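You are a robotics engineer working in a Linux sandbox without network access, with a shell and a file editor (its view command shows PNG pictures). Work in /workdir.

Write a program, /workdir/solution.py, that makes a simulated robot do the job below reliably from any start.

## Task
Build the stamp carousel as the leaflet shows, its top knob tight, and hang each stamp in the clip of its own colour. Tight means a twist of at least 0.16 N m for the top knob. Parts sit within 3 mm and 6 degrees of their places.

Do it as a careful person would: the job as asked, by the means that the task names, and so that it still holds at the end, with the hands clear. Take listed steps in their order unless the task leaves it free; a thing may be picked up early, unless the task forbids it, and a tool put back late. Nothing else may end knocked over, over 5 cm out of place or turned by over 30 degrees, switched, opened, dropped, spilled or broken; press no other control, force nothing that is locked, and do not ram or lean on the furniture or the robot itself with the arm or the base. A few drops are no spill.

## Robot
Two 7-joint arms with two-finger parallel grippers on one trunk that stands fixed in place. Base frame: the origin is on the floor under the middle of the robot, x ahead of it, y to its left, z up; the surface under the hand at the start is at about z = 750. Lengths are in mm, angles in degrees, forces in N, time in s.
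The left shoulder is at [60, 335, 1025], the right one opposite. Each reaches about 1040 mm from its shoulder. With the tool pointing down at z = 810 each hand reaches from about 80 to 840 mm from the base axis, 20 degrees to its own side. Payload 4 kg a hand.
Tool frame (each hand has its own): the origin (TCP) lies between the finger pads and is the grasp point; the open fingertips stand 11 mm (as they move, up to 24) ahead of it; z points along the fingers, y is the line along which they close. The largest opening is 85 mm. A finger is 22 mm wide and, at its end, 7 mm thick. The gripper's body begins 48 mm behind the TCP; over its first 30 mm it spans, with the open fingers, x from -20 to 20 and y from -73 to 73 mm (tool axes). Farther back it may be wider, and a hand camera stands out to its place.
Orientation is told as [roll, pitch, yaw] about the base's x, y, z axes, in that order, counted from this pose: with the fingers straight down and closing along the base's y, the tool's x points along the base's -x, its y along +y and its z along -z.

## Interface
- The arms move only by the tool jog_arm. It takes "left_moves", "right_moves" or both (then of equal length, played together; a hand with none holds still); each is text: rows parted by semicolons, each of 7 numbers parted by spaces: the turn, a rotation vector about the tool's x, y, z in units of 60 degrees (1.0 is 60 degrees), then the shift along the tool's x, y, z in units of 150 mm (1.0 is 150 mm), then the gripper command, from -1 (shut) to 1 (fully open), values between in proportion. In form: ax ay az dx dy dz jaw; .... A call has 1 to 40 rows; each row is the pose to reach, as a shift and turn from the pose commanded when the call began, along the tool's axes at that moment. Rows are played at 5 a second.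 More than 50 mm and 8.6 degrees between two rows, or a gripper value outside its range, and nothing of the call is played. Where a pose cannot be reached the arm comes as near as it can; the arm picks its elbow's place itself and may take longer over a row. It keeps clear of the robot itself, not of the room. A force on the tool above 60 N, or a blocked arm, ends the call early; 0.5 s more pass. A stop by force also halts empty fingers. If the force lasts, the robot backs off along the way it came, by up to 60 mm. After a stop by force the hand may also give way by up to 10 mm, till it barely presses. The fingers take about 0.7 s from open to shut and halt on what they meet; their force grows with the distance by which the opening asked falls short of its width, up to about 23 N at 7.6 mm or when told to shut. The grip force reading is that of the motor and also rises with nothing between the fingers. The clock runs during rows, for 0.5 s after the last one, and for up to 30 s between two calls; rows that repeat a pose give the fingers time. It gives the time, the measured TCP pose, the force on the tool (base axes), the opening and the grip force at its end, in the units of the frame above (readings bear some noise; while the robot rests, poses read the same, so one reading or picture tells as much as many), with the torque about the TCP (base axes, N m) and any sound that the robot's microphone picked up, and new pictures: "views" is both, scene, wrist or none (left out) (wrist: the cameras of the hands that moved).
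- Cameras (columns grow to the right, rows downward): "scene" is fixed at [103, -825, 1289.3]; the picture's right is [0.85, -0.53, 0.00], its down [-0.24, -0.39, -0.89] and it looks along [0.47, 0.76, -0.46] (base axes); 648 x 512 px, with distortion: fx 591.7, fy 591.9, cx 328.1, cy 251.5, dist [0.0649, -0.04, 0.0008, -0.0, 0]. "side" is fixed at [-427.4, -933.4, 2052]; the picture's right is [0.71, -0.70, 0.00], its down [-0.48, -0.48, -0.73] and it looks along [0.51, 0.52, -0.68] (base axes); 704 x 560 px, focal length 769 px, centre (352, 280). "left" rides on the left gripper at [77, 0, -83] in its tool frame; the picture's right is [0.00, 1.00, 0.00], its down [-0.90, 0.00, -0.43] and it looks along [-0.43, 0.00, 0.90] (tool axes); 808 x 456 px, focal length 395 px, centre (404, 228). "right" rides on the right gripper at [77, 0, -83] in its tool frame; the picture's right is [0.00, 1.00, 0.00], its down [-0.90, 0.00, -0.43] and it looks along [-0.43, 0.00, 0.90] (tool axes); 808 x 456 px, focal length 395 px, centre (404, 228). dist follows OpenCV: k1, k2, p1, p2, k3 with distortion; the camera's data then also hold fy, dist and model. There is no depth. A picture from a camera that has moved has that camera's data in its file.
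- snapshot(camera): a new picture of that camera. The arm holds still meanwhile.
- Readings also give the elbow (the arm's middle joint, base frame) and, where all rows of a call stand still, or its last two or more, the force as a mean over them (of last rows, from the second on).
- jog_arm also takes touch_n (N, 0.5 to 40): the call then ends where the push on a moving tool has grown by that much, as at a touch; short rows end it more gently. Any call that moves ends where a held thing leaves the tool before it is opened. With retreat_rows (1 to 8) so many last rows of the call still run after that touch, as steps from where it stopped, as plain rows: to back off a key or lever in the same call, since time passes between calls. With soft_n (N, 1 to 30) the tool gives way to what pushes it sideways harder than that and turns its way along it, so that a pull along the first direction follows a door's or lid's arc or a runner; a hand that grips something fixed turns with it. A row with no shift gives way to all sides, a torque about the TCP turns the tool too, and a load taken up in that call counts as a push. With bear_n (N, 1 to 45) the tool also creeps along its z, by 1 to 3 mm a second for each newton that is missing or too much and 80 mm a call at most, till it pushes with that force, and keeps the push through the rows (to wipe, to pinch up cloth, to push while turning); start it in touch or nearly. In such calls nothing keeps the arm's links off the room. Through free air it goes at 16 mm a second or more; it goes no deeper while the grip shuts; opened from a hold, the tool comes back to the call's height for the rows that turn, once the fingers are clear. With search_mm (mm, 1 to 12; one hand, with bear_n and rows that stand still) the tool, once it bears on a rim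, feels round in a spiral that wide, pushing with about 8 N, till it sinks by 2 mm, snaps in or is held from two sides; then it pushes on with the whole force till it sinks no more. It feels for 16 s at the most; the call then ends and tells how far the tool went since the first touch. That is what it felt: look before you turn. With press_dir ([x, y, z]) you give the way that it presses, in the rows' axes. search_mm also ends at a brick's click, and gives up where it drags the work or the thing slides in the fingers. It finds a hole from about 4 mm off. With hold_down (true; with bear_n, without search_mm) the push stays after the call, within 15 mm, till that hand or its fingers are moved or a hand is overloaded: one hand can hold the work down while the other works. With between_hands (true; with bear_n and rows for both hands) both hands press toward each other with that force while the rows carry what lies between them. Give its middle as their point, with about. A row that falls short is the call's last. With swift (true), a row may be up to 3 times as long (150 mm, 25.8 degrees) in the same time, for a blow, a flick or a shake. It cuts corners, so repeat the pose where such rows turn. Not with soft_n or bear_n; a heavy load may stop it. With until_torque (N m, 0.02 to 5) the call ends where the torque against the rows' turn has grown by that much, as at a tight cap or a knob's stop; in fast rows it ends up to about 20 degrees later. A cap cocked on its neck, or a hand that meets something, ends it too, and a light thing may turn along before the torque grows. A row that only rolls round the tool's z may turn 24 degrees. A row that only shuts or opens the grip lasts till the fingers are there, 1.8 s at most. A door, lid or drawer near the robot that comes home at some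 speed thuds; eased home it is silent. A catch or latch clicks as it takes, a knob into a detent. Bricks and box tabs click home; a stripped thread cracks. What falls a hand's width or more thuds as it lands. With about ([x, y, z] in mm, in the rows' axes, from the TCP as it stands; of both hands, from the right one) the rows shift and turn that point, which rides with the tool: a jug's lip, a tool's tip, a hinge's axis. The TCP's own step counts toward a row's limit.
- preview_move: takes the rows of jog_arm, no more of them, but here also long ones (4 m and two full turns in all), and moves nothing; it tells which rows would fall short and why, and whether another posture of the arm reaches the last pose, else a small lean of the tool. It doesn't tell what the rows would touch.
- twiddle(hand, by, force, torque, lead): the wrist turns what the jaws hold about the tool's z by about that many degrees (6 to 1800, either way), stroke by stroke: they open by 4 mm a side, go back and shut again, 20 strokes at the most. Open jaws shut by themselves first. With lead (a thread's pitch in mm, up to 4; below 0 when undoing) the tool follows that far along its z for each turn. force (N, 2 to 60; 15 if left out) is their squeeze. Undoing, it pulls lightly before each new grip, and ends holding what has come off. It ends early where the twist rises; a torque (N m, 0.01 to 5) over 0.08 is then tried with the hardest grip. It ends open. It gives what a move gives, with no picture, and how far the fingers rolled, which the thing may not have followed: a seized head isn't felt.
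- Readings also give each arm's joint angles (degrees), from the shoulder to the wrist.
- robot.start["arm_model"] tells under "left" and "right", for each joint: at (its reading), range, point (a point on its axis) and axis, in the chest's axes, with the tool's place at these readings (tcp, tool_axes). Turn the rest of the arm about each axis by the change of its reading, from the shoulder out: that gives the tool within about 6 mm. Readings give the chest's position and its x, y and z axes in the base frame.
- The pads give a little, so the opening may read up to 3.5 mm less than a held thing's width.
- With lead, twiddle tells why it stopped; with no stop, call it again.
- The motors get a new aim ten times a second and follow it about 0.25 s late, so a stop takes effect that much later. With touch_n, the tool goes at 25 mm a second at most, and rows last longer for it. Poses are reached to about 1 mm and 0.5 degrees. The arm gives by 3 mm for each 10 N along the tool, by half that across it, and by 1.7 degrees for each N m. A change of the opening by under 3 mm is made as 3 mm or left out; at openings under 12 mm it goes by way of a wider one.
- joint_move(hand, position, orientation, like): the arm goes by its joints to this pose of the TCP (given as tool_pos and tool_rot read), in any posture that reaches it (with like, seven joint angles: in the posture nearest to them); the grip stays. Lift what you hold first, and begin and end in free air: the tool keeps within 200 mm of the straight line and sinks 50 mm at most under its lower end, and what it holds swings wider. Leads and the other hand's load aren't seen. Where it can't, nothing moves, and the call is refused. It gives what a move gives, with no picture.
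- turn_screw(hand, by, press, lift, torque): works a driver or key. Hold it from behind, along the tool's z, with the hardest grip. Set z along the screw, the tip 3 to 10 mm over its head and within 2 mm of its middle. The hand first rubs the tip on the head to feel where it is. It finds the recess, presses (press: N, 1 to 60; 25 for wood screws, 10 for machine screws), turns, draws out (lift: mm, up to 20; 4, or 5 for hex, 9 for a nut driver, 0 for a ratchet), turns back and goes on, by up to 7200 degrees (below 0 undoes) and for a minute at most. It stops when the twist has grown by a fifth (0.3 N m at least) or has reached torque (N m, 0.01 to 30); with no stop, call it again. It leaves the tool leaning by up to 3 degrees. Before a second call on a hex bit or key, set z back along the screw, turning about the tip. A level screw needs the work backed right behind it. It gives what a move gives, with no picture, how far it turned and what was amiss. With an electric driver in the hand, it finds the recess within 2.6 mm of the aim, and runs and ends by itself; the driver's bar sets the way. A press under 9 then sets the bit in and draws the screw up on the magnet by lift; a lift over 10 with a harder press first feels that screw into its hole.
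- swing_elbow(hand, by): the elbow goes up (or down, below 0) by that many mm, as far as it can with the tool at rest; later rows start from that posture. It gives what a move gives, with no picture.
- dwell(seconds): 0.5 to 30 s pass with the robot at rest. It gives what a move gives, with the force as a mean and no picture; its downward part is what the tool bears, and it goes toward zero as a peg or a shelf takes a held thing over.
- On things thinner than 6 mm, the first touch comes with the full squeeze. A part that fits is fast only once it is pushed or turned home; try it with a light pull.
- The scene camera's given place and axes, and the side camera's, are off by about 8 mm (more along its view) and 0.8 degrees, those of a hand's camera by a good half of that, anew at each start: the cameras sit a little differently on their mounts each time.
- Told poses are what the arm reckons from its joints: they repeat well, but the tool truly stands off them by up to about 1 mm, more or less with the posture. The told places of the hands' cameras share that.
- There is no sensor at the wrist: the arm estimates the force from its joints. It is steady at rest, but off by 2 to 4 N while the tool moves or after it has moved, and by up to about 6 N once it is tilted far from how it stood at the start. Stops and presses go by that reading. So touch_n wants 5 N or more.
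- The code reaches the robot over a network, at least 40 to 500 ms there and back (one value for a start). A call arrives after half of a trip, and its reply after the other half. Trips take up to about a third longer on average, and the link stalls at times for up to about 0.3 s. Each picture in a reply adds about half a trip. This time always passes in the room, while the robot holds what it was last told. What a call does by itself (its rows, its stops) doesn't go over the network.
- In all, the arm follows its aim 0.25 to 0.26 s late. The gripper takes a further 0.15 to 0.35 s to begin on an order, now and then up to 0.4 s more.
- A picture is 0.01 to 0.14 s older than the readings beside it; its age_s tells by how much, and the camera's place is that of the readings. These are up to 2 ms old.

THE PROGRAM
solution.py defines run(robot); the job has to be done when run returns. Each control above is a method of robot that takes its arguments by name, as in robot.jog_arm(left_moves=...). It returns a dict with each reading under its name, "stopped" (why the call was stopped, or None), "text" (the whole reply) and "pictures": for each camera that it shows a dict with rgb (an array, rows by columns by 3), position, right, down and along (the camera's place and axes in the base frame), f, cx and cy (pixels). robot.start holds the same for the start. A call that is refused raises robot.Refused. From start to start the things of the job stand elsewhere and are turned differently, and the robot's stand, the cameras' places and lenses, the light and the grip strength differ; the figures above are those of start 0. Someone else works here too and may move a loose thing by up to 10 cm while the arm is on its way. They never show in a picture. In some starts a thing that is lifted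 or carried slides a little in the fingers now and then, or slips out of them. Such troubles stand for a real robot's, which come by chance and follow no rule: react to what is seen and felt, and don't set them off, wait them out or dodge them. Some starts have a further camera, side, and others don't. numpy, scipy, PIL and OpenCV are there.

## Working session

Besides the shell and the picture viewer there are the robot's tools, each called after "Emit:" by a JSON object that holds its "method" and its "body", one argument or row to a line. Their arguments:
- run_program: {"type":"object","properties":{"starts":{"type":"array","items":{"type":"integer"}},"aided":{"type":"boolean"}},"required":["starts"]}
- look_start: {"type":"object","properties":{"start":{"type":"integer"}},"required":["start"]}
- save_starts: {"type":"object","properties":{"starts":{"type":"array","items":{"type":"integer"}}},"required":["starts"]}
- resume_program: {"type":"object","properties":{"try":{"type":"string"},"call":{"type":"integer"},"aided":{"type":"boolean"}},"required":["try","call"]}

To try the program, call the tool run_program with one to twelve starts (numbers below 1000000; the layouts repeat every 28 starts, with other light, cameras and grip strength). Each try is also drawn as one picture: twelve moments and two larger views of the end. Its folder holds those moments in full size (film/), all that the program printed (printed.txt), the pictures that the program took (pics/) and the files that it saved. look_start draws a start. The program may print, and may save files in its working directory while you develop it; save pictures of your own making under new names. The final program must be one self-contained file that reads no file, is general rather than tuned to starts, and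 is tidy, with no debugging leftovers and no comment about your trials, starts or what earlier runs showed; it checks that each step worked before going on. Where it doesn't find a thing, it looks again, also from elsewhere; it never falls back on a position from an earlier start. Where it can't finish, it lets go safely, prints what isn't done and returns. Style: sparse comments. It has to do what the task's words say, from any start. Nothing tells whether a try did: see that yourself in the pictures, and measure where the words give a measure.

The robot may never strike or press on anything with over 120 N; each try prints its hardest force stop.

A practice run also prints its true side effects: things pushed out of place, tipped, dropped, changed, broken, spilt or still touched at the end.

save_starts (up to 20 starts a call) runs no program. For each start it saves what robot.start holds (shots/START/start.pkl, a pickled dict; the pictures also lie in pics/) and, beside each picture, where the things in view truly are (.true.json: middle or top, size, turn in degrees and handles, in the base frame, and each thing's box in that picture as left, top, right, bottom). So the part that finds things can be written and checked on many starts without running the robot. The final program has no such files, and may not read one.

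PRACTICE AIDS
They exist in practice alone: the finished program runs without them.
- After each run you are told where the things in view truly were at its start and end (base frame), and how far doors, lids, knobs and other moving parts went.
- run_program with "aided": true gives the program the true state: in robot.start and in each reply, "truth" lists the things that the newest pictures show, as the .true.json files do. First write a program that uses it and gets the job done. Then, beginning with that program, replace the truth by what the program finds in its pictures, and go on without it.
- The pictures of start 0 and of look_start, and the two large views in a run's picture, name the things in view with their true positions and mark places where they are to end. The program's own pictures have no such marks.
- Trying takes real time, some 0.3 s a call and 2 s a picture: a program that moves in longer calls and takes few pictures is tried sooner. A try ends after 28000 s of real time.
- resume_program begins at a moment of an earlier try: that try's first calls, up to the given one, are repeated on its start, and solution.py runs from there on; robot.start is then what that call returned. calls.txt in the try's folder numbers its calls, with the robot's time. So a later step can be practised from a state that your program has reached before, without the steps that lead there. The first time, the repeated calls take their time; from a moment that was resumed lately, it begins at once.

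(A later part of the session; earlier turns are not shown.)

```bash
cd /workdir; cat dev/dims.py; cat dev/fing.py; cat dev/ortho0.py | head -60; head -60 all_truth.txt; ls start0/pics shots/0 shots/0/pics runs/005_start0 runs/005_start0/pics
```

```text
import sys,pickle,json; sys.path.insert(0,'dev')
from eng0 import *
from scipy.optimize import least_squares
L=pickle.load(open('runs/004_start0/log.pkl','rb'))
CAL=np.array([-2.48,-2.18,-6.7,-0.073,0.066,0.254])
VR=[View(r['pictures'][h],CAL) for t,h,r,a in L if t in('cal','wheel','knob')]
def load(n,cal,run='003_start0'):
    c=json.load(open(f'runs/{run}/pics/{n}.json')); c['rgb']=cv2.imread(f'runs/{run}/pics/{n}.png')[...,::-1].copy(); return View(c,cal)
VR+=[load(n+'_right',CAL) for n in('010','011','012','014','015')]
def wheel(d):
    s=[Lathe([(d['hole'],0),(d['hub'],0),(d['hub'],d['h']),(d['hole'],d['h']),(d['hole'],0)],'k')]
    for k in range(4):
        c,sn=[(1,0),(0,1),(-1,0),(0,-1)][k]; m=(d['hub']-1+d['R']-d['ro']+1)/2; hl=(d['R']-d['ro']+1-d['hub']+1)/2
        s.append(Box(hl if c else d['w'],d['w'] if c else hl,d['a0'],d['a1'],'k',(m*c,m*sn)))
        s.append(Lathe([(d['ri'],d['c0']),(d['ro'],d['c0']),(d['ro'],d['c1']),(d['ri'],d['c1']),(d['ri'],d['c0'])],'c',(d['R']*c,d['R']*sn),d['mouth'],90*k,24))
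    return s
def stamp(d):
    H=d['H']
    return [Box(d['rx'],d['ry'],0,d['z1'],'r'),Box(d['bx'],d['by'],d['z1'],d['z2'],'w'),
      Lathe([(0,d['z2']),(d['col'],d['z2']),(d['n'],d['z3']),(d['n'],d['z4']),(d['r'],d['z5']),(d['r'],d['z6']),(d['r']-.3*(d['r']-d['rt']),d['z6']+.7*(H-d['z6'])),(d['rt'],H),(0,H)],'c')]
def sleeve(d): return [Lathe([(d['ri'],0),(d['r'],0),(d['r'],d['H']),(d['ri'],d['H']),(d['ri'],0)],'g')]
def knob(d): return [Lathe([(0,d['hd']),(d['ri'],d['hd']),(d['ri'],0),(d['n'],0),(d['n'],d['z1']),(d['r'],d['z2']),(d['r'],d['z3']),(d['rt'],d['H']),(0,d['H'])],'b')]
def foot(d): return [Lathe([(0,0),(d['R'],0),(d['R'],d['z1']),(d['R2'],d['z2']),(0,d['z3'])],'f',sides=72),Lathe([(0,d['z3']-1),(d['r'],d['z3']-1),(d['r'],d['z4']),(d['rt'],d['H']),(0,d['H'])],'s',sides=24)]
def pose(x): return x[:3],Rot.from_rotvec(x[3:6]).as_matrix()
def fitdims(build,d,free,inst,views,reaches=(6,4,3,2,2,2),cal=None):
    # inst: list of (p,R,mask of free pose params)
    d=dict(d); inst=[[np.array(p,float),R,np.array(m,bool)] for p,R,m in inst]
    for reach in reaches:
        sh=Shape(*build(d)); obs=[]
        # derivative of each edge point wrt dims through nearest grid interpolation
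        G=np.vstack([b.grid.reshape(-1,3) for b in sh.solids]); dP=[]
        W=np.zeros((len(sh.P),len(G))); off=0
        for k,b in enumerate(sh.solids):
            g=b.grid.reshape(-1,3)
            for i in np.flatnonzero(sh.K==k):
                t=(g-sh.P[i])@sh.T[i]; e=np.linalg.norm(g-sh.P[i]-t[:,None]*sh.T[i],axis=1)<1e-6
                a=np.flatnonzero(e&(t<0)); c=np.flatnonzero(e&(t>0)); a=a[t[a].argmax()]; c=c[t[c].argmin()]
                W[i,off+a]=t[c]/(t[c]-t[a]); W[i,off+c]=-t[a]/(t[c]-t[a])
            off+=len(g)
        for k in free:
            e=dict(d); e[k]+=.01; dP.append(W@(np.vstack([b.grid.reshape(-1,3) for b in build(e)])-G)/.01)
        dP=np.array(dP).reshape(len(free),len(sh.P),3)
        for ii,(p,R,m) in enumerate(inst):
            for v in views:
                q=(p-v.o)@v.M
                if q[2]<50 or q[2]>420: continue
                i,sil=sh.outline(R.T@(v.o-p)); u,n,w=v.edges(p+sh.P[i]@R.T,sh.T[i]@R.T,reach)
                if (w>0).sum()>10: obs.append((ii,v,i,u,n,w*np.where(sil,1,.6)))
        nf=len(free)
        def un(x): return [(p+x[nf+6*k:nf+6*k+3]*m[:3],Rot.from_rotvec(np.radians(x[nf+6*k+3:nf+6*k+6]*m[3:])).as_matrix()@R) for k,(p,R,m) in enumerate(inst)]
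        def f(x):
            P=sh.P+np.tensordot(x[:nf],dP,1); I=un(x); r=[]
            if cal is not None:
                for v in views: v.mount(cal+x[-6:])
            for ii,v,i,u,n,w in obs: r.append(((v.px(I[ii][0]+P[i]@I[ii][1].T)-u)*n).sum(1)*w)
            return np.r_[np.concatenate(r),x*.3]
        s=least_squares(f,np.zeros(nf+6*len(inst)+(6 if cal is not None else 0)),loss='cauchy',f_scale=reach/4); x=s.x; f(x)
        for k,n in enumerate(free): d[n]+=x[k]
        for it,(p,R) in zip(inst,un(x)): it[0],it[1]=p,R
        if cal is not None: cal=cal+x[-6:]
    print({k:round(float(v),2) for k,v in d.items()},'rms',np.median(abs(s.fun[s.fun!=0])).round(2),cal)
    for p,R,m in inst: print('  ',p.round(2),Rot.from_matrix(R).as_euler('xyz',degrees=True).round(1))
    return Shape(*build(d)),inst,cal
Z=lambda a:Rot.from_euler('z',a,degrees=True).as_matrix()
FLAT=[1,1,0,0,0,1]; ALL=[1]*6
if __name__=='__main__':
    out=[]
    d=dict(hole=4.2,hub=14,h=17,R=40,ro=14,ri=8,w=5,a0=0,a1=5,c0=0,c1=5,mouth=45)
    sh,I,_=fitdims(wheel,d,list(d),[([487,-371,758],Z(-22),FLAT)],VR); out+=[draw(v,[(sh,*I[0][:2])],5) for v in(VR[5],VR[12])]
    d=dict(rx=11.5,ry=11.5,z1=3,bx=12.5,by=12.5,z2=11,col=6.5,z3=13.5,n=5.1,z4=31.5,z5=37.5,r=11.25,z6=48,rt=9,H=51)
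    Rp=Z(-11)@Rot.from_euler('x',-92,degrees=True).as_matrix()
    sh,I,_=fitdims(stamp,d,list(d),[([393,-339,758],Z(130),FLAT),([431,-196,750],Z(-89),FLAT),([383,-220,758],Z(172),FLAT),(np.array([615,-180,762])-Rp[:,2]*25.5,Rp,ALL)],VR)
    out+=[draw(VR[6],[(sh,*I[0][:2])],5),draw(VR[7],[(sh,*I[3][:2])],5)]
    d=dict(ri=4.2,r=9,H=52); sh,I,_=fitdims(sleeve,d,list(d),[([602,-256,758],Z(0),FLAT)],VR); out.append(draw(VR[8],[(sh,*I[0][:2])],5))
    d=dict(hd=10,ri=4,n=9,z1=13,r=14.5,z2=17,z3=25,rt=12,H=29); sh,I,_=fitdims(knob,d,['ri','n','z1','r','z2','z3','rt'],[([566,-176,779],np.diag([1,-1,-1.]),[1,1,1,0,0,0])],VR); out+=[draw(v,[(sh,*I[0][:2])],5) for v in(VR[7],VR[12])]
    d=dict(R=60,z1=6,R2=57,z2=8,z3=14,r=3.8,z4=165,rt=2.8,H=167.5); sh,I,_=fitdims(foot,d,list(d),[([591,-53,750],Z(0),FLAT)],VR); out+=[draw(v,[(sh,*I[0][:2])],5) for v in(VR[10],VR[1])]
    cv2.imwrite('tmp/a.png',np.vstack([np.hstack(out[i:i+3]) for i in(0,3,6)]))
import sys; sys.path.insert(0,'dev')
from dims import *
from base import rot_of
MT=Rot.from_euler('xyz',[-25.48,0,90],degrees=True).as_matrix(); OT=np.array([77,0,-82.7])
def toolview(c,cal):
    v=View(dict(c,right=MT[:,0],down=MT[:,1],along=MT[:,2],position=OT),cal); v.ok[:]=True; return v
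def tip(w): return 11-44+math.sqrt(57.5**2-(w/2-5.5)**2)
if __name__=='__main__':
    print(MT)
    out=[]
    for t,h,r,a in L:
        if t!='jaw': continue
        w=a['right_grip_width']; v=toolview(r['pictures'][h],CAL)
        sh=Shape(*[Box(11,3.5,tip(w)-37.5,tip(w),'k',(0,s*(w/2+3.5))) for s in(1,-1)])
        u=v.px(np.array([0,w/2,5]))
        v.rgb=(255*(v.rgb/255.)**.6).astype(np.uint8)
        out.append(draw(v,[(sh,np.zeros(3),np.eye(3))],6,box=(u+[20,0],100)))
    cv2.imwrite('tmp/a.png',np.vstack([np.hstack(out[:3]),np.hstack(out[3:])]))
import sys,pickle,time,json; sys.path.insert(0,'dev')
from base import *
from scipy.optimize import least_squares
L=pickle.load(open('runs/004_start0/log.pkl','rb'))
V=[(t,r['pictures'][h],a) for t,h,r,a in L if t in('cal','wheel','knob')]
def cam(c,x):
    M=np.array([c['right'],c['down'],c['along']]).T; u,s,vt=np.linalg.svd(M); M=u@vt
    return np.array(c['position'])+M@x[:3],M@Rot.from_rotvec(np.radians(x[3:6])).as_matrix()
def proj(c,x,P,f=394.8):
    p,M=cam(c,x); q=(P-p)@M; return q[...,:2]/q[...,2:]*f+[403.5,227.5]
def ortho(c,x,z,x0,y0,w,h,res,img=None):
    X,Y=np.meshgrid(x0+res*np.arange(w),y0-res*np.arange(h)); P=np.dstack([X,Y,X*0+z])
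    u=proj(c,x,P).astype(np.float32); return cv2.remap(c['rgb'] if img is None else img,u[...,0],u[...,1],cv2.INTER_CUBIC),u
if __name__=='__main__':
  x=np.array([-2.5,-2.2,-6.7,-0.06,0.1,0.25])
  for it in range(2):
    O=[]
    for t,c,a in V:
        g=np.log(c['rgb'].astype(np.float32)+10); g=cv2.GaussianBlur(g,(0,0),1)-cv2.GaussianBlur(g,(0,0),6)
        g[295:,:290]=0; g[295:,530:]=0
        O.append(ortho(c,x,754,300,0,700,900,0.6,g))
    M=[]
    for i in range(len(V)):
      for j in range(i):
        A=[];B=[]
        for r in range(40,860,30):
          for cc in range(40,660,30):
            a=O[i][0][r-20:r+21,cc-20:cc+21]; b=O[j][0][r-34:r+35,cc-34:cc+35]
            if (a==0).mean()>0.01 or (b==0).mean()>0.01: continue
            s=cv2.matchTemplate(b,a,cv2.TM_CCOEFF_NORMED); _,mx,_,(u,v)=cv2.minMaxLoc(s)
            if mx<0.75 or not(1<u<27 and 1<v<27): continue
            H=np.array([[s[v,u+1]+s[v,u-1]-2*mx,(s[v+1,u+1]+s[v-1,u-1]-s[v+1,u-1]-s[v-1,u+1])/4],[0,s[v+1,u]+s[v-1,u]-2*mx]]);H[1,0]=H[0,1]
            if np.linalg.eigvalsh(H).max()>-0.008: continue
            d=-np.linalg.solve(H,[(s[v,u+1]-s[v,u-1])/2,(s[v+1,u]-s[v-1,u])/2])
            A.append(proj(V[i][1],x,np.array([300+.6*cc,-.6*r,754]))); B.append(proj(V[j][1],x,np.array([300+.6*(cc+u-14+d[0]),-.6*(r+v-14+d[1]),754])))
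        if len(A)>5: M.append((i,j,np.array(A),np.array(B)))
    print([(i,j,len(a)) for i,j,a,b in M])
    def tri(x):
        out=[];Z=[];C=[]
        for k,(t,c,a) in enumerate(V):
            p,Mx=cam(c,x)
            if len(x)>10: p=p+x[10+6*k:13+6*k]; Mx=Mx@Rot.from_rotvec(np.radians(x[13+6*k:16+6*k])).as_matrix()
            C.append((p,Mx))
        for i,j,a,b in M:
            def ray(k,u):
                n=(u-[403.5+x[7],227.5+x[8]])/(394.8+x[6]); n=n*(1+x[9]*(n**2).sum(1,keepdims=True))
                d=np.c_[n,np.ones(len(u))]@C[k][1].T; return d/np.linalg.norm(d,axis=1,keepdims=True)
            d1,d2=ray(i,a),ray(j,b); B=C[j][0]-C[i][0]; n=np.cross(d1,d2); nn=np.linalg.norm(n,axis=1)
            gap=(n@B)/nn; s=np.einsum('ij,ij->i',np.cross(B,d2),n)/nn**2
            P=C[i][0]+d1*s[:,None]; dz=np.where(P[:,2]<754,P[:,2]-750,P[:,2]-758)
            out+= [gap,dz*nn]; Z.append(P)
        return np.concatenate(out),np.concatenate(Z)
    for free,per in ((list(range(10)),0),(list(range(6)),0)):
        n=10+per*6*len(V); idx=free+list(range(10,n))
        def full(y): z=np.zeros(n); z[idx]=y; return z
        def f(y):
            z=full(y); pr=[z[6:9]/5*.2]
            if per: pr.append((z[10:].reshape(-1,6)/[.5,.5,.5,.05,.05,.05]).ravel()*.2)
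            return np.r_[tri(z)[0],np.concatenate(pr)]
        y=np.zeros(len(idx)); y[:6]=x
START 0 ['scene', 'right', 'left', 'side'] [479.3, 254.9, 1074.1] [431.8, -158.9, 1092.8] [-0.1, -0.1, -0.1] [0.0, -0.1, 0.0] [ 103.  -825.  1289.3]
    blue handled stamp [513.0, 262.0, 788.0] [47.0, 25.0, 60.0] 92.0 0 [758.0, 818.0] 
    carousel foot [591.0, -53.0, 834.0] [120.0, 120.0, 168.0] -104.0 0 [750.0, 917.0] 
    green handled stamp [339.0, 191.0, 763.0] [47.0, 25.0, 60.0] 57.0 92 [747.0, 780.0] 
    large clip wheel [656.0, 271.0, 765.0] [148.0, 148.0, 17.0] -111.0 5 [748.0, 783.0] 
    large stamp board [508.0, 241.0, 754.0] [210.0, 270.0, 8.0] -87.0 0 [750.0, 758.0] 
    orange handled stamp [383.0, -220.0, 783.0] [25.0, 25.0, 51.0] 172.0 0 [758.0, 809.0] 
    pink handled stamp [615.0, -180.0, 762.0] [25.0, 25.0, 51.0] 169.0 92 [749.0, 775.0] 
    purple handled stamp [431.0, -196.0, 775.0] [25.0, 25.0, 51.0] -89.0 0 [750.0, 801.0] 
    red handled stamp [403.0, 318.0, 788.0] [47.0, 25.0, 60.0] -106.0 0 [758.0, 818.0] 
    small clip wheel [487.0, -371.0, 766.0] [100.0, 100.0, 17.0] -22.0 0 [758.0, 775.0] 
    small stamp board [503.0, -324.0, 754.0] [210.0, 270.0, 8.0] -94.0 0 [750.0, 758.0] 
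    spindle sleeve [358.0, 211.0, 776.0] [18.0, 18.0, 52.0] -99.0 0 [750.0, 802.0] 
    spindle sleeve [602.0, -256.0, 784.0] [18.0, 18.0, 52.0] 86.0 0 [758.0, 810.0] 
    teal handled stamp [393.0, -339.0, 783.0] [25.0, 25.0, 51.0] 130.0 0 [758.0, 809.0] 
    top knob [566.0, -176.0, 765.0] [30.0, 30.0, 29.0] -19.0 180 [750.0, 779.0] 
    yellow handled stamp [466.0, 284.0, 788.0] [47.0, 25.0, 60.0] -93.0 0 [758.0, 818.0] 
START 1 ['scene', 'right', 'left', 'side'] [480.7, 253.8, 1030.9] [444.8, -113.8, 1058.6] [0.0, 0.0, 0.0] [0.1, 0.0, 0.0] [ 380.9 -875.9 1279. ]
    blue handled stamp [466.0, 253.0, 788.0] [47.0, 25.0, 60.0] -90.0 0 [758.0, 818.0] 
    carousel foot [509.0, 22.0, 834.0] [120.0, 120.0, 168.0] 120.0 0 [750.0, 917.0] 
    green handled stamp [392.0, 215.0, 788.0] [47.0, 25.0, 60.0] -68.0 0 [758.0, 818.0] 
    large clip wheel [616.0, 359.0, 766.0] [148.0, 148.0, 17.0] 162.0 0 [758.0, 775.0] 
    large stamp board [504.0, 300.0, 754.0] [210.0, 270.0, 8.0] -88.0 0 [750.0, 758.0] 
    orange handled stamp [379.0, -356.0, 783.0] [25.0, 25.0, 51.0] -78.0 0 [758.0, 809.0] 
    pink handled stamp [496.0, -140.0, 775.0] [25.0, 25.0, 51.0] 92.0 0 [750.0, 801.0] 
    purple handled stamp [397.0, -106.0, 762.0] [25.0, 25.0, 51.0] 97.0 92 [749.0, 775.0] 
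    red handled stamp [374.0, 341.0, 788.0] [47.0, 25.0, 60.0] 144.0 0 [758.0, 818.0] 
    small clip wheel [632.0, -266.0, 766.0] [100.0, 100.0, 17.0] -7.0 0 [758.0, 775.0] 
    small stamp board [503.0, -258.0, 754.0] [210.0, 270.0, 8.0] -90.0 0 [750.0, 758.0] 
    spindle sleeve [453.0, 158.0, 776.0] [18.0, 18.0, 52.0] 19.0 0 [750.0, 802.0] 
    spindle sleeve [455.0, -178.0, 784.0] [18.0, 18.0, 52.0] -83.0 0 [758.0, 810.0] 
    teal handled stamp [388.0, -277.0, 783.0] [25.0, 25.0, 51.0] 112.0 0 [758.0, 809.0] 
    top knob [518.0, -325.0, 772.0] [30.0, 30.0, 29.0] 127.0 0 [758.0, 787.0] 
    yellow handled stamp [462.0, 343.0, 788.0] [47.0, 25.0, 60.0] -94.0 0 [758.0, 818.0] 
START 2 ['scene', 'right', 'left', 'side'] [441.9, 125.5, 1094.4] [406.7, -213.9, 1096.5] [0.1, -0.1, 0.0] [0.0, 0.1, 0.1] [ -167.5 -1182.2  1422.4]
    blue handled stamp [441.0, 230.0, 788.0] [47.0, 25.0, 60.0] 83.0 0 [758.0, 818.0] 
    carousel foot [418.0, -6.0, 834.0] [120.0, 120.0, 168.0] -81.0 0 [750.0, 917.0] 
    green handled stamp [317.0, 140.0, 784.0] [47.0, 25.0, 60.0] -100.0 13 [749.0, 819.0] 
    large clip wheel [549.0, 360.0, 765.0] [148.0, 148.0, 17.0] -165.0 5 [749.0, 781.0] 
    large stamp board [409.0, 276.0, 754.0] [210.0, 270.0, 8.0] -83.0 0 [750.0, 758.0] 
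    orange handled stamp [475.0, -120.0, 762.0] [25.0, 25.0, 51.0] 89.0 92 [749.0, 775.0] 
    pink handled stamp [293.0, -369.0, 783.0] [25.0, 25.0, 51.0] -123.0 0 [758.0, 809.0] 
    purple handled stamp [389.0, -268.0, 783.0] [25.0, 25.0, 51.0] -36.0 0 [758.0, 809.0] 
    red handled stamp [327.0, 248.0, 788.0] [47.0, 25.0, 60.0] 28.0 0 [758.0, 818.0] 
    small clip wheel [506.0, -328.0, 766.0] [100.0, 100.0, 17.0] -73.0 0 [758.0, 775.0] 
    small stamp board [405.0, -265.0, 754.0] [210.0, 270.0, 8.0] -90.0 0 [750.0, 758.0] 
    spindle sleeve [349.0, 320.0, 784.0] [18.0, 18.0, 52.0] -3.0 0 [758.0, 810.0] 
    spindle sleeve [433.0, -144.0, 776.0] [18.0, 18.0, 52.0] -137.0 0 [750.0, 802.0] 
    teal handled stamp [300.0, -289.0, 783.0] [25.0, 25.0, 51.0] -32.0 0 [758.0, 809.0] 
    top knob [267.0, -148.0, 764.0] [30.0, 30.0, 29.0] 142.0 0 [750.0, 779.0] 
    yellow handled stamp [406.0, 295.0, 788.0] [47.0, 25.0, 60.0] -145.0 0 [758.0, 818.0] 
START 3 ['scene', 'right', 'left', 'side'] [493.8, 227.1, 1043.7] [434.7, -147.6, 1074.0] [0.0, 0.0, 0.1] [0.1, 0.0, 0.1] [  219.6 -1266.6  1211.8]
    blue handled stamp [547.0, 110.0, 762.0] [47.0, 25.0, 60.0] -13.0 87 [748.0, 776.0] 
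    carousel foot [462.0, 19.0, 834.0] [120.0, 120.0, 168.0] 14.0 0 [750.0, 917.0] 
    green handled stamp [427.0, 297.0, 788.0] [47.0, 25.0, 60.0] 40.0 0 [758.0, 818.0] 
    large clip wheel [588.0, 323.0, 766.0] [148.0, 148.0, 17.0] -7.0 5 [749.0, 782.0] 
    large stamp board [443.0, 256.0, 754.0] [210.0, 270.0, 8.0] -90.0 0 [750.0, 758.0] 
    orange handled stamp [331.0, -200.0, 783.0] [25.0, 25.0, 51.0] -68.0 0 [758.0, 809.0] 
    pink handled stamp [367.0, -247.0, 783.0] [25.0, 25.0, 51.0] 14.0 0 [758.0, 809.0] 
    purple handled stamp [583.0, -194.0, 783.0] [25.0, 25.0, 51.0] 77.0 0 [758.0, 809.0] 
runs/005_start0:
calls.txt
film
film.png
log.pkl
pics
printed.txt
solution.py

runs/005_start0/pics:
000_left.json
000_left.png
000_right.json
000_right.png
000_scene.json
000_scene.png
000_side.json
000_side.png
003_left.json
003_left.png
006_left.json
006_left.png
008_left.json
008_left.png
010_left.json
010_left.png
012_left.json
012_left.png
015_left.json
015_left.png
018_left.json
018_left.png
021_left.json
021_left.png
023_left.json
023_left.png
026_left.json
026_left.png
031_right.json
031_right.png
033_right.json
033_right.png
036_right.json
036_right.png
039_right.json
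039_right.png
042_right.json
042_right.png
044_right.json
044_right.png
047_right.json
047_right.png
052_left.json
052_left.png
055_left.json
055_left.png

shots/0:
pics
start.pkl

shots/0/pics:
000_left.json
000_left.png
000_left.true.json
000_right.json
000_right.png
000_right.true.json
000_scene.json
000_scene.png
000_scene.true.json
000_side.json
000_side.png
000_side.true.json

start0/pics:
000_left.json
000_left.png
000_right.json
000_right.png
000_scene.json
000_scene.png
000_side.json
000_side.png
```

View /workdir/start0/pics/000_scene.png

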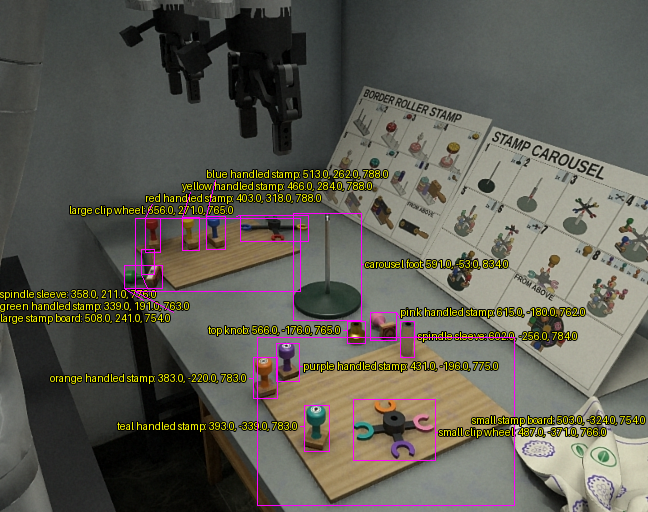

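View /workdir/start0/pics/000_right.png

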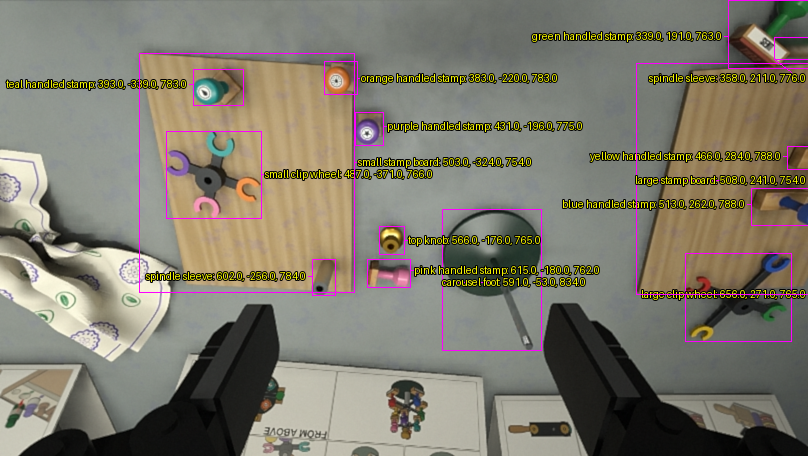

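View /workdir/start0/pics/000_left.png

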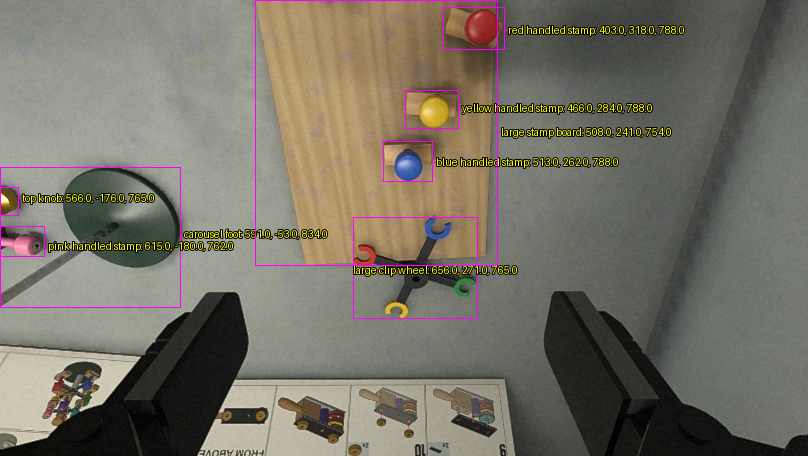

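```bash
cd /workdir; cat runs/004_start0/printed.txt | cut -c1-200 | head -60; ls runs/004_start0/pics runs/003_start0/pics | grep png | tr '\n' ' '; cat start0/pics/000_right.true.json 2>/dev/null | head -5; cat shots/0/pics/000_right.true.json | head -60
```

```text
every row is in reach
every row is in reach
right hand would fall short: row 1 (row 1: joint 6, 7 at its end (1 is at the shoulder); short by 1.0 mm and 42.0 degrees; another posture of the arm reaches the last pose)
right hand would fall short: row 1 (row 1: joint 6, 7 at its end (1 is at the shoulder); short by 1.0 mm and 102.0 degrees; another posture of the arm reaches the last pose)
every row is in reach
right t 3.2 want [ 784.9 -357.9  856.6] [ -0. -30.  -6.] got [784.8, -358.6, 856.2] [0.1, -29.6, -6.0] None [-2.0, -1.1, -0.2] 85.1 [-14.4, 51.4, -25.4, 75.6, 42.7, 31.6, 144.9]
right t 4.9 want [ 805.9 -158.9  856.6] [ -0. -30.  -6.] got [805.6, -158.9, 856.0] [-0.1, -30.2, -6.1] None [0.3, -0.8, 0.1] 85.1 [8.9, 56.2, -19.7, 62.8, 44.1, 41.3, 129.2]
right t 6.8 want [ 829.5 -412.9  925.9] [ -0. -30.  -6.] got [830.1, -412.1, 926.1] [0.2, -30.1, -6.0] None [-0.5, -0.2, -0.2] 85.1 [-19.7, 54.0, -32.9, 58.2, 37.3, 45.6, 159.9]
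right t 8.1 want [ 879.4 -418.1  995.2] [ -0. -30.  -6.] got [878.7, -418.2, 996.4] [0.1, -30.1, -6.1] None [-2.0, 0.9, 3.1] 85.7 [-13.8, 60.3, -34.9, 29.7, 34.7, 64.7, 170.3]
right t 9.7 want [ 845.3 -263.6  925.9] [ -0. -30.  -6.] got [845.7, -263.9, 924.5] [-0.3, -29.8, -5.8] None [-0.6, -0.9, -0.8] 85.1 [-3.0, 55.8, -27.8, 52.1, 39.7, 50.4, 147.3]
right t 11.6 want [ 900.4 -219.1  995.2] [ -0. -30.  -6.] got [899.2, -219.7, 994.9] [0.0, -30.3, -5.9] None [-0.1, -0.1, -1.1] 85.1 [10.3, 71.2, -28.7, 1.0, 37.0, 78.8, 163.8]
right t 14.8 want [ 600 -250 1000] [0. 0. 0.] got [601.8, -248.5, 1000.5] [-0.1, 0.1, 0.0] None [-1.6, 0.3, 2.3] 85.1 [-8.3, 38.9, -34.2, 65.3, 21.0, 81.6, 157.3]
right t 16.0 want [ 520 -270  960] [0. 0. 0.] got [519.2, -269.4, 960.3] [-0.1, -0.1, 0.0] None [-0.1, -0.8, -0.1] 85.1 [-16.0, 29.9, -36.4, 89.4, 18.9, 66.8, 155.8]
right t 19.0 want [ 520 -270  960] [  0.   0. -60.] got [519.8, -271.3, 960.3] [-0.2, 0.1, -60.0] None [-1.0, 0.4, 0.2] 85.1 [-7.5, 27.4, -21.9, 89.4, 10.8, 65.6, 103.2]
right t 21.4 want [ 520 -270  960] [   0.    0. -120.] got [519.8, -269.6, 959.5] [0.1, 0.1, -120.3] None [-1.1, 0.1, 0.2] 85.1 [1.9, 25.7, -8.0, 90.1, 3.8, 64.3, 48.9]
right t 23.7 want [ 520 -270  960] [   0.    0. -180.] got [520.3, -270.4, 960.3] [-0.2, 0.0, -180.0] None [-0.9, -0.3, -0.1] 85.1 [10.8, 25.3, 5.4, 90.3, -2.8, 64.5, -4.6]
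right t 26.0 want [ 520 -270  960] [  0.   0. 120.] got [520.0, -269.2, 959.8] [-0.2, -0.1, 120.2] None [-1.6, -0.1, -1.1] 85.1 [21.3, 25.8, 20.8, 90.9, -10.0, 65.0, -58.0]
right t 28.4 want [ 487 -371  810] [   0.    0. -180.] got [487.1, -371.8, 810.4] [0.3, -0.2, -180.0] None [-1.3, 0.8, 0.6] 85.1 [-3.0, 34.7, 3.7, 108.2, -3.0, 37.4, 8.4]
right t 31.5 want [ 487 -371  810] [  0.   0. -90.] got [486.9, -370.8, 810.7] [0.0, 0.1, -89.9] None [-0.8, 0.7, 0.3] 85.1 [-20.7, 37.0, -21.9, 107.7, 20.7, 39.2, 76.7]
right t 32.6 want [ 487 -371  880] [  0.   0. -90.] got [486.4, -371.4, 879.5] [0.2, 0.1, -90.2] None [-0.1, -0.1, -0.2] 85.1 [-23.7, 30.1, -25.7, 103.8, 16.4, 49.6, 80.2]
right t 35.0 want [ 600 -200  850] [  0.   0. -90.] got [599.3, -200.5, 850.2] [-0.1, 0.2, -89.9] None [-1.1, -0.1, -0.7] 85.1 [1.0, 46.0, -22.7, 78.4, 18.7, 59.3, 63.2]
right t 38.8 want [ 630 -200  850] [0. 0. 0.] got [630.6, -199.3, 850.0] [-0.3, 0.0, -0.1] None [-1.7, -0.6, 0.4] 85.1 [-6.8, 54.8, -42.9, 70.1, 36.9, 68.7, 143.2]
right t 40.5 want [450 -80 900] [0. 0. 0.] got [449.3, -80.4, 899.7] [-0.4, -0.3, -0.1] None [0.0, -0.1, -1.7] 85.1 [3.8, 38.0, -46.9, 94.9, 31.5, 61.1, 119.5]
right t 41.9 want [450 -80 900] [0. 0. 0.] got [450.1, -79.8, 900.0] [0.4, 0.4, 0.3] None [-0.7, 0.7, -0.7] 64.0 [2.8, 38.4, -47.6, 94.6, 30.9, 61.1, 120.7]
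right t 43.3 want [450 -80 900] [0. 0. 0.] got [450.0, -79.7, 899.9] [0.1, 0.0, -0.2] None [-0.9, 0.8, -0.1] 42.0 [3.2, 38.2, -47.2, 94.8, 31.2, 60.9, 119.9]
right t 44.7 want [450 -80 900] [0. 0. 0.] got [450.0, -79.7, 900.0] [0.1, 0.0, -0.2] None [-0.9, 0.8, -0.1] 25.3 [3.2, 38.1, -47.2, 94.8, 31.2, 60.9, 119.9]
right t 46.1 want [450 -80 900] [0. 0. 0.] got [450.4, -80.6, 899.9] [0.1, 0.0, 0.3] None [-1.0, 0.6, -0.7] 13.1 [3.1, 38.2, -47.4, 94.8, 31.3, 61.0, 120.4]
right t 47.5 want [450 -80 900] [0. 0. 0.] got [449.6, -79.7, 900.2] [-0.3, 0.2, 0.3] None [-0.6, -0.3, -0.8] 0.0 [3.5, 38.3, -47.2, 94.4, 31.2, 61.7, 120.2]
000_left.png 000_right.png 000_scene.png 000_side.png 001_right.png 002_right.png 003_right.png 004_right.png 006_right.png 007_right.png 008_right.png 010_right.png 011_right.png 012_right.png 014_right.png 015_right.png 016_left.png 018_left.png 019_left.png 020_left.png 021_left.png 000_left.png 000_right.png 000_scene.png 000_side.png 007_right.png 009_right.png 012_right.png 014_right.png 016_right.png 018_right.png 022_right.png 024_right.png 027_right.png 029_right.png 031_right.png 034_right.png 036_right.png 040_right.png 042_right.png 045_right.png 047_right.png 049_right.png 051_right.png 054_right.png 056_right.png {"time_s": 0.0, "things": [{"name": "carousel foot", "centre": [591.0, -53.0, 834.0], "size": [120.0, 120.0, 168.0], "yaw": -104.0, "tilt": 0, "foot_top_z": [750.0, 917.0], "box": [442, 209, 541, 350]}, {"name": "spindle sleeve", "centre": [358.0, 211.0, 776.0], "size": [18.0, 18.0, 52.0], "yaw": -99.0, "tilt": 0, "foot_top_z": [750.0, 802.0], "box": [774, 37, 808, 59]}, {"name": "large clip wheel", "centre": [656.0, 271.0, 765.0], "size": [148.0, 148.0, 17.0], "yaw": -111.0, "tilt": 5, "foot_top_z": [748.0, 783.0], "box": [685,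 253, 791, 341]}, {"name": "red handled stamp", "centre": [403.0, 318.0, 788.0], "size": [47.0, 25.0, 60.0], "yaw": -106.0, "tilt": 0, "foot_top_z": [758.0, 818.0]}, {"name": "yellow handled stamp", "centre": [466.0, 284.0, 788.0], "size": [47.0, 25.0, 60.0], "yaw": -93.0, "tilt": 0, "foot_top_z": [758.0, 818.0], "box": [787, 146, 808, 169]}, {"name": "green handled stamp", "centre": [339.0, 191.0, 763.0], "size": [47.0, 25.0, 60.0], "yaw": 57.0, "tilt": 92, "foot_top_z": [747.0, 780.0], "box": [728, 0, 808, 68]}, {"name": "blue handled stamp", "centre": [513.0, 262.0, 788.0], "size": [47.0, 25.0, 60.0], "yaw": 92.0, "tilt": 0, "foot_top_z": [758.0, 818.0], "box": [751, 188, 808, 225]}, {"name": "spindle sleeve", "centre": [602.0, -256.0, 784.0], "size": [18.0, 18.0, 52.0], "yaw": 86.0, "tilt": 0, "foot_top_z": [758.0, 810.0], "box": [312, 259, 335, 295]}, {"name": "small clip wheel", "centre": [487.0, -371.0, 766.0], "size": [100.0, 100.0, 17.0], "yaw": -22.0, "tilt": 0, "foot_top_z": [758.0, 775.0], "box": [166, 131, 261, 218]}, {"name": "pink handled stamp", "centre": [615.0, -180.0, 762.0], "size": [25.0, 25.0, 51.0], "yaw": 169.0, "tilt": 92, "foot_top_z": [749.0, 775.0], "box": [367, 259, 410, 287]}, {"name": "orange handled stamp", "centre": [383.0, -220.0, 783.0], "size": [25.0, 25.0, 51.0], "yaw": 172.0, "tilt": 0, "foot_top_z": [758.0, 809.0], "box": [324, 61, 357, 94]}, {"name": "teal handled stamp", "centre": [393.0, -339.0, 783.0], "size": [25.0, 25.0, 51.0], "yaw": 130.0, "tilt": 0, "foot_top_z": [758.0, 809.0], "box": [193, 69, 243, 105]}, {"name": "purple handled stamp", "centre": [431.0, -196.0, 775.0], "size": [25.0, 25.0, 51.0], "yaw": -89.0, "tilt": 0, "foot_top_z": [750.0, 801.0], "box": [355, 112, 383, 145]}, {"name": "top knob", "centre": [566.0, -176.0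, 765.0], "size": [30.0, 30.0, 29.0], "yaw": -19.0, "tilt": 180, "foot_top_z": [750.0, 779.0], "box": [379, 226, 404, 254]}, {"name": "large stamp board", "centre": [508.0, 241.0, 754.0], "size": [210.0, 270.0, 8.0], "yaw": -87.0, "tilt": 0, "foot_top_z": [750.0, 758.0], "box": [636, 63, 808, 294]}, {"name": "small stamp board", "centre": [503.0, -324.0, 754.0], "size": [210.0, 270.0, 8.0], "yaw": -94.0, "tilt": 0, "foot_top_z": [750.0, 758.0], "box": [139, 53, 354, 292]}]}
```

```bash
cd /workdir; python -c "
import cv2,numpy as np
a=[cv2.imread(f'runs/004_start0/pics/{n}_right.png') for n in ('007','009','012','014','016','018')]
a=[cv2.rotate(x,cv2.ROTATE_180) for x in a]
cv2.imwrite('tmp/a.png',np.vstack([np.hstack(a[i:i+2]) for i in (0,2,4)]))"
```

```text
(no output)
```

View /workdir/tmp/a.png

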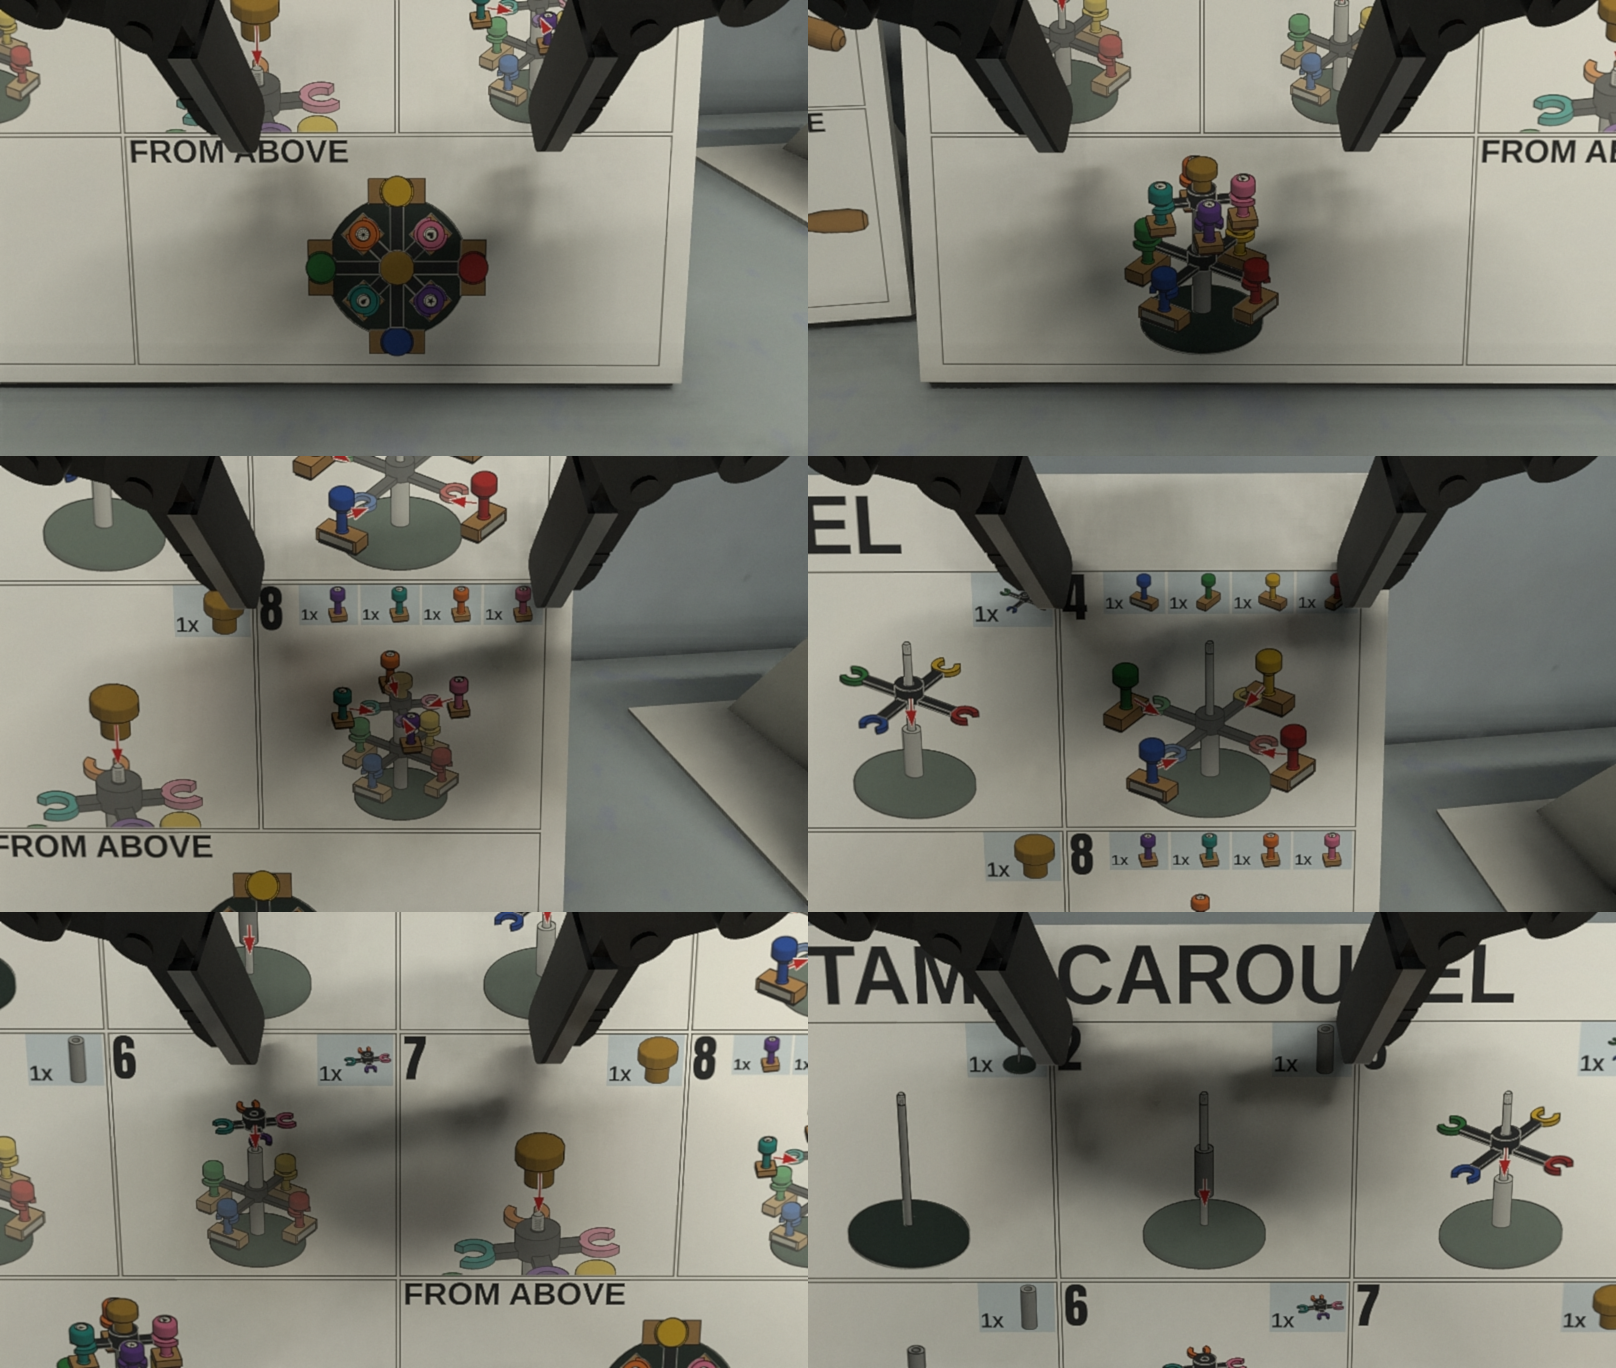

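```bash
cd /workdir; cat > dev/truth.py <<'E'
import re,numpy as np
def load():
    T={};cur=None
    for l in open('/workdir/all_truth.txt'):
        if l.startswith('START'): cur=int(l.split()[1]); T[cur]=[]; continue
        m=re.match(r'\s+(.*?) (\[.*?\]) (\[.*?\]) (\S+) (\S+) (\[.*?\])',l)
        if m: T[cur].append((m[1],np.array(eval(m[2])),float(m[4]),float(m[5]),eval(m[6])))
    return T
E
python - <<'E'
import sys,pickle; sys.path.insert(0,'dev')
from truth import *
d=pickle.load(open('shots/0/start.pkl','rb'))
print(d.keys()); print(d['arm_model']['left']); print(d['arm_model']['right']['range'], d['arm_model']['right']['at'])
T=load()
for s,L in T.items():
    g=lambda n:[x for x in L if x[0]==n]
    f=g('carousel foot')[0][1]; a=g('large stamp board'); b=g('small stamp board')
    if not a or not b: print(s,'missing'); continue
    a,b=a[0],b[0]; v=a[1]-b[1]; yaw=np.degrees(np.arctan2(-v[0],v[1]))
    P=[x for x in L if 'board' not in x[0] and 'foot' not in x[0]]
    D=np.array([x[1][:2]-f[:2] for x in P]); k=np.hypot(*D.T).argmin()
    print(s,len(P),f[:2],(a[1]-f)[:2],(b[1]-f)[:2],'yaw %.0f'%yaw,'range',D.min(0),D.max(0),'near %.0f'%np.hypot(*D[k]),[(x[0].split()[0],int(x[3])) for x in P if x[3]>1])
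E
```

```text
dict_keys(['stopped', 'text', 'time', 'left_tool_pos', 'left_tool_rot', 'left_ft_force', 'left_moment', 'left_grip_width', 'left_gripper_force', 'left_joint angles', 'left_elbow', 'right_tool_pos', 'right_tool_rot', 'right_ft_force', 'right_moment', 'right_grip_width', 'right_gripper_force', 'right_joint angles', 'right_elbow', 'chest position', 'chest axes', 'pictures', 'arm_model'])
{'at': [-5.0, 17.2, -20.73, 82.04, 6.03, 81.78, 164.33], 'range': [[-175.0, 175.0], [-126.0, 126.0], [-175.0, 175.0], [2.0, 145.0], [-175.0, 175.0], [-117.0, 117.0], [-175.0, 175.0]], 'point': [[60.0, 330.0, -128.4], [59.5, 335.4, 0.0], [120.9, 347.1, 201.0], [181.3, 346.4, 402.6], [378.2, 284.3, 373.8], [479.1, 255.7, 358.8], [479.3, 255.3, 191.3]], 'axis': [[0.0, 0.0, -1.0], [-0.0871, 0.9962, 0.0], [0.2945, 0.0257, 0.9553], [0.2555, 0.9611, -0.1047], [0.9528, -0.2687, -0.1415], [0.2713, 0.9625, -0.0007], [0.0013, -0.0011, -1.0]], 'slides': [False, False, False, False, False, False, False], 'tcp': [479.5, 255.1, 49.3], 'tool_axes': [[-1.0, 0.0012, -0.0013], [0.0012, 1.0, -0.0011], [0.0013, -0.0011, -1.0]]}
[[-175.0, 175.0], [-126.0, 126.0], [-175.0, 175.0], [2.0, 145.0], [-175.0, 175.0], [-117.0, 117.0], [-175.0, 175.0]] [-7.49, 18.25, -45.11, 81.55, 12.89, 85.41, 142.79]
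0 13 [591. -53.] [-83. 294.] [ -88. -271.] yaw -1 range [-252. -318.] [ 65. 371.] near 126 [('green', 92), ('large', 5), ('pink', 92), ('top', 180)]
1 13 [509.  22.] [ -5. 278.] [  -6. -280.] yaw -0 range [-135. -378.] [123. 337.] near 147 [('purple', 92)]
2 13 [418.  -6.] [ -9. 282.] [ -13. -259.] yaw -0 range [-151. -363.] [131. 366.] near 127 [('green', 13), ('large', 5), ('orange', 92)]
3 13 [462.  19.] [-19. 237.] [ -12. -286.] yaw 1 range [-153. -406.] [126. 335.] near 102 [('blue', 87), ('large', 5), ('spindle', 90), ('teal', 92)]
4 13 [518. -79.] [-42. 311.] [ -60. -252.] yaw -2 range [-224. -330.] [110. 398.] near 180 [('blue', 13), ('pink', 92), ('red', 87)]
5 missing
6 13 [450.   9.] [ 24. 230.] [   0. -291.] yaw -3 range [-147. -361.] [159. 364.] near 162 [('blue', 87), ('orange', 92), ('spindle', 90)]
7 13 [566.  30.] [-30. 233.] [ -15. -262.] yaw 2 range [-208. -356.] [ 70. 373.] near 82 [('blue', 11), ('green', 76), ('red', 14), ('yellow', 87)]
8 13 [584.  42.] [-26. 297.] [ -66. -260.] yaw -4 range [-242. -355.] [ 63. 388.] near 133 [('spindle', 90), ('teal', 92)]
9 13 [575. -88.] [-57. 222.] [ -41. -246.] yaw 2 range [-236. -372.] [ 81. 322.] near 146 [('large', 6), ('red', 87), ('teal', 92)]
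10 13 [637. -82.] [-75. 324.] [-132. -219.] yaw -6 range [-286. -300.] [  9. 400.] near 130 [('blue', 87), ('red', 17), ('small', 8)]
11 13 [624. -40.] [-69. 254.] [-137. -290.] yaw -7 range [-270. -393.] [ 35. 361.] near 104 [('green', 87), ('large', 6), ('pink', 92), ('spindle', 90), ('yellow', 87)]
12 13 [566. -40.] [  6. 315.] [ -44. -221.] yaw -5 range [-157. -307.] [143. 429.] near 186 [('blue', 11), ('red', 92), ('yellow', 15)]
13 missing
14 13 [ 599. -104.] [-87. 253.] [ -90. -241.] yaw -0 range [-249. -347.] [ 44. 399.] near 114 [('blue', 87), ('green', 87)]
15 13 [565. -89.] [-142.  299.] [ -84. -224.] yaw 6 range [-271. -305.] [ 43. 408.] near 123 [('orange', 92)]
16 13 [516.  13.] [ -7. 278.] [ -10. -257.] yaw -0 range [-185. -402.] [160. 333.] near 162 [('green', 87), ('pink', 92), ('teal', 92), ('yellow', 18)]
17 missing
18 13 [495. -40.] [-69. 273.] [ -54. -260.] yaw 2 range [-252. -332.] [ 61. 369.] near 137 [('green', 87), ('orange', 92), ('red', 13)]
19 13 [491.  49.] [-88. 250.] [ -67. -320.] yaw 2 range [-260. -415.] [ 47. 338.] near 169 [('green', 87), ('red', 87)]
20 13 [526.  -8.] [-71. 279.] [ -25. -254.] yaw 5 range [-242. -379.] [ 59. 325.] near 136 [('orange', 92), ('purple', 92), ('red', 93), ('spindle', 90), ('teal', 92), ('yellow', 87)]
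21 13 [ 430. -124.] [-38. 290.] [ -13. -225.] yaw 3 range [-169. -367.] [123. 418.] near 140 [('blue', 11), ('large', 5), ('spindle', 90), ('yellow', 87)]
22 13 [483.   0.] [-25. 222.] [ -32. -330.] yaw -1 range [-199. -412.] [159. 367.] near 127 [('blue', 87), ('large', 6), ('purple', 92), ('small', 7), ('yellow', 87)]
23 13 [603.  44.] [-113.  212.] [-115. -301.] yaw -0 range [-242. -433.] [ 59. 336.] near 114 [('large', 6), ('purple', 92), ('spindle', 90), ('top', 70), ('yellow', 12)]
24 13 [672. -53.] [-105.  233.] [-117. -312.] yaw -1 range [-282. -416.] [ 16. 317.] near 212 [('blue', 87), ('green', 17), ('red', 87)]
25 13 [621. -69.] [-86. 256.] [ -88. -295.] yaw -0 range [-274. -402.] [ 71. 310.] near 184 [('blue', 87), ('green', 87), ('orange', 92), ('purple', 92), ('yellow', 87)]
26 13 [546.  31.] [-93. 251.] [ -16. -259.] yaw 9 range [-243. -336.] [ 63. 406.] near 142 [('blue', 18), ('large', 5), ('spindle', 90)]
27 13 [531.  20.] [  1. 251.] [  -8. -263.] yaw -1 range [-184. -371.] [160. 349.] near 107 [('green', 87), ('red', 87), ('teal', 92)]
```

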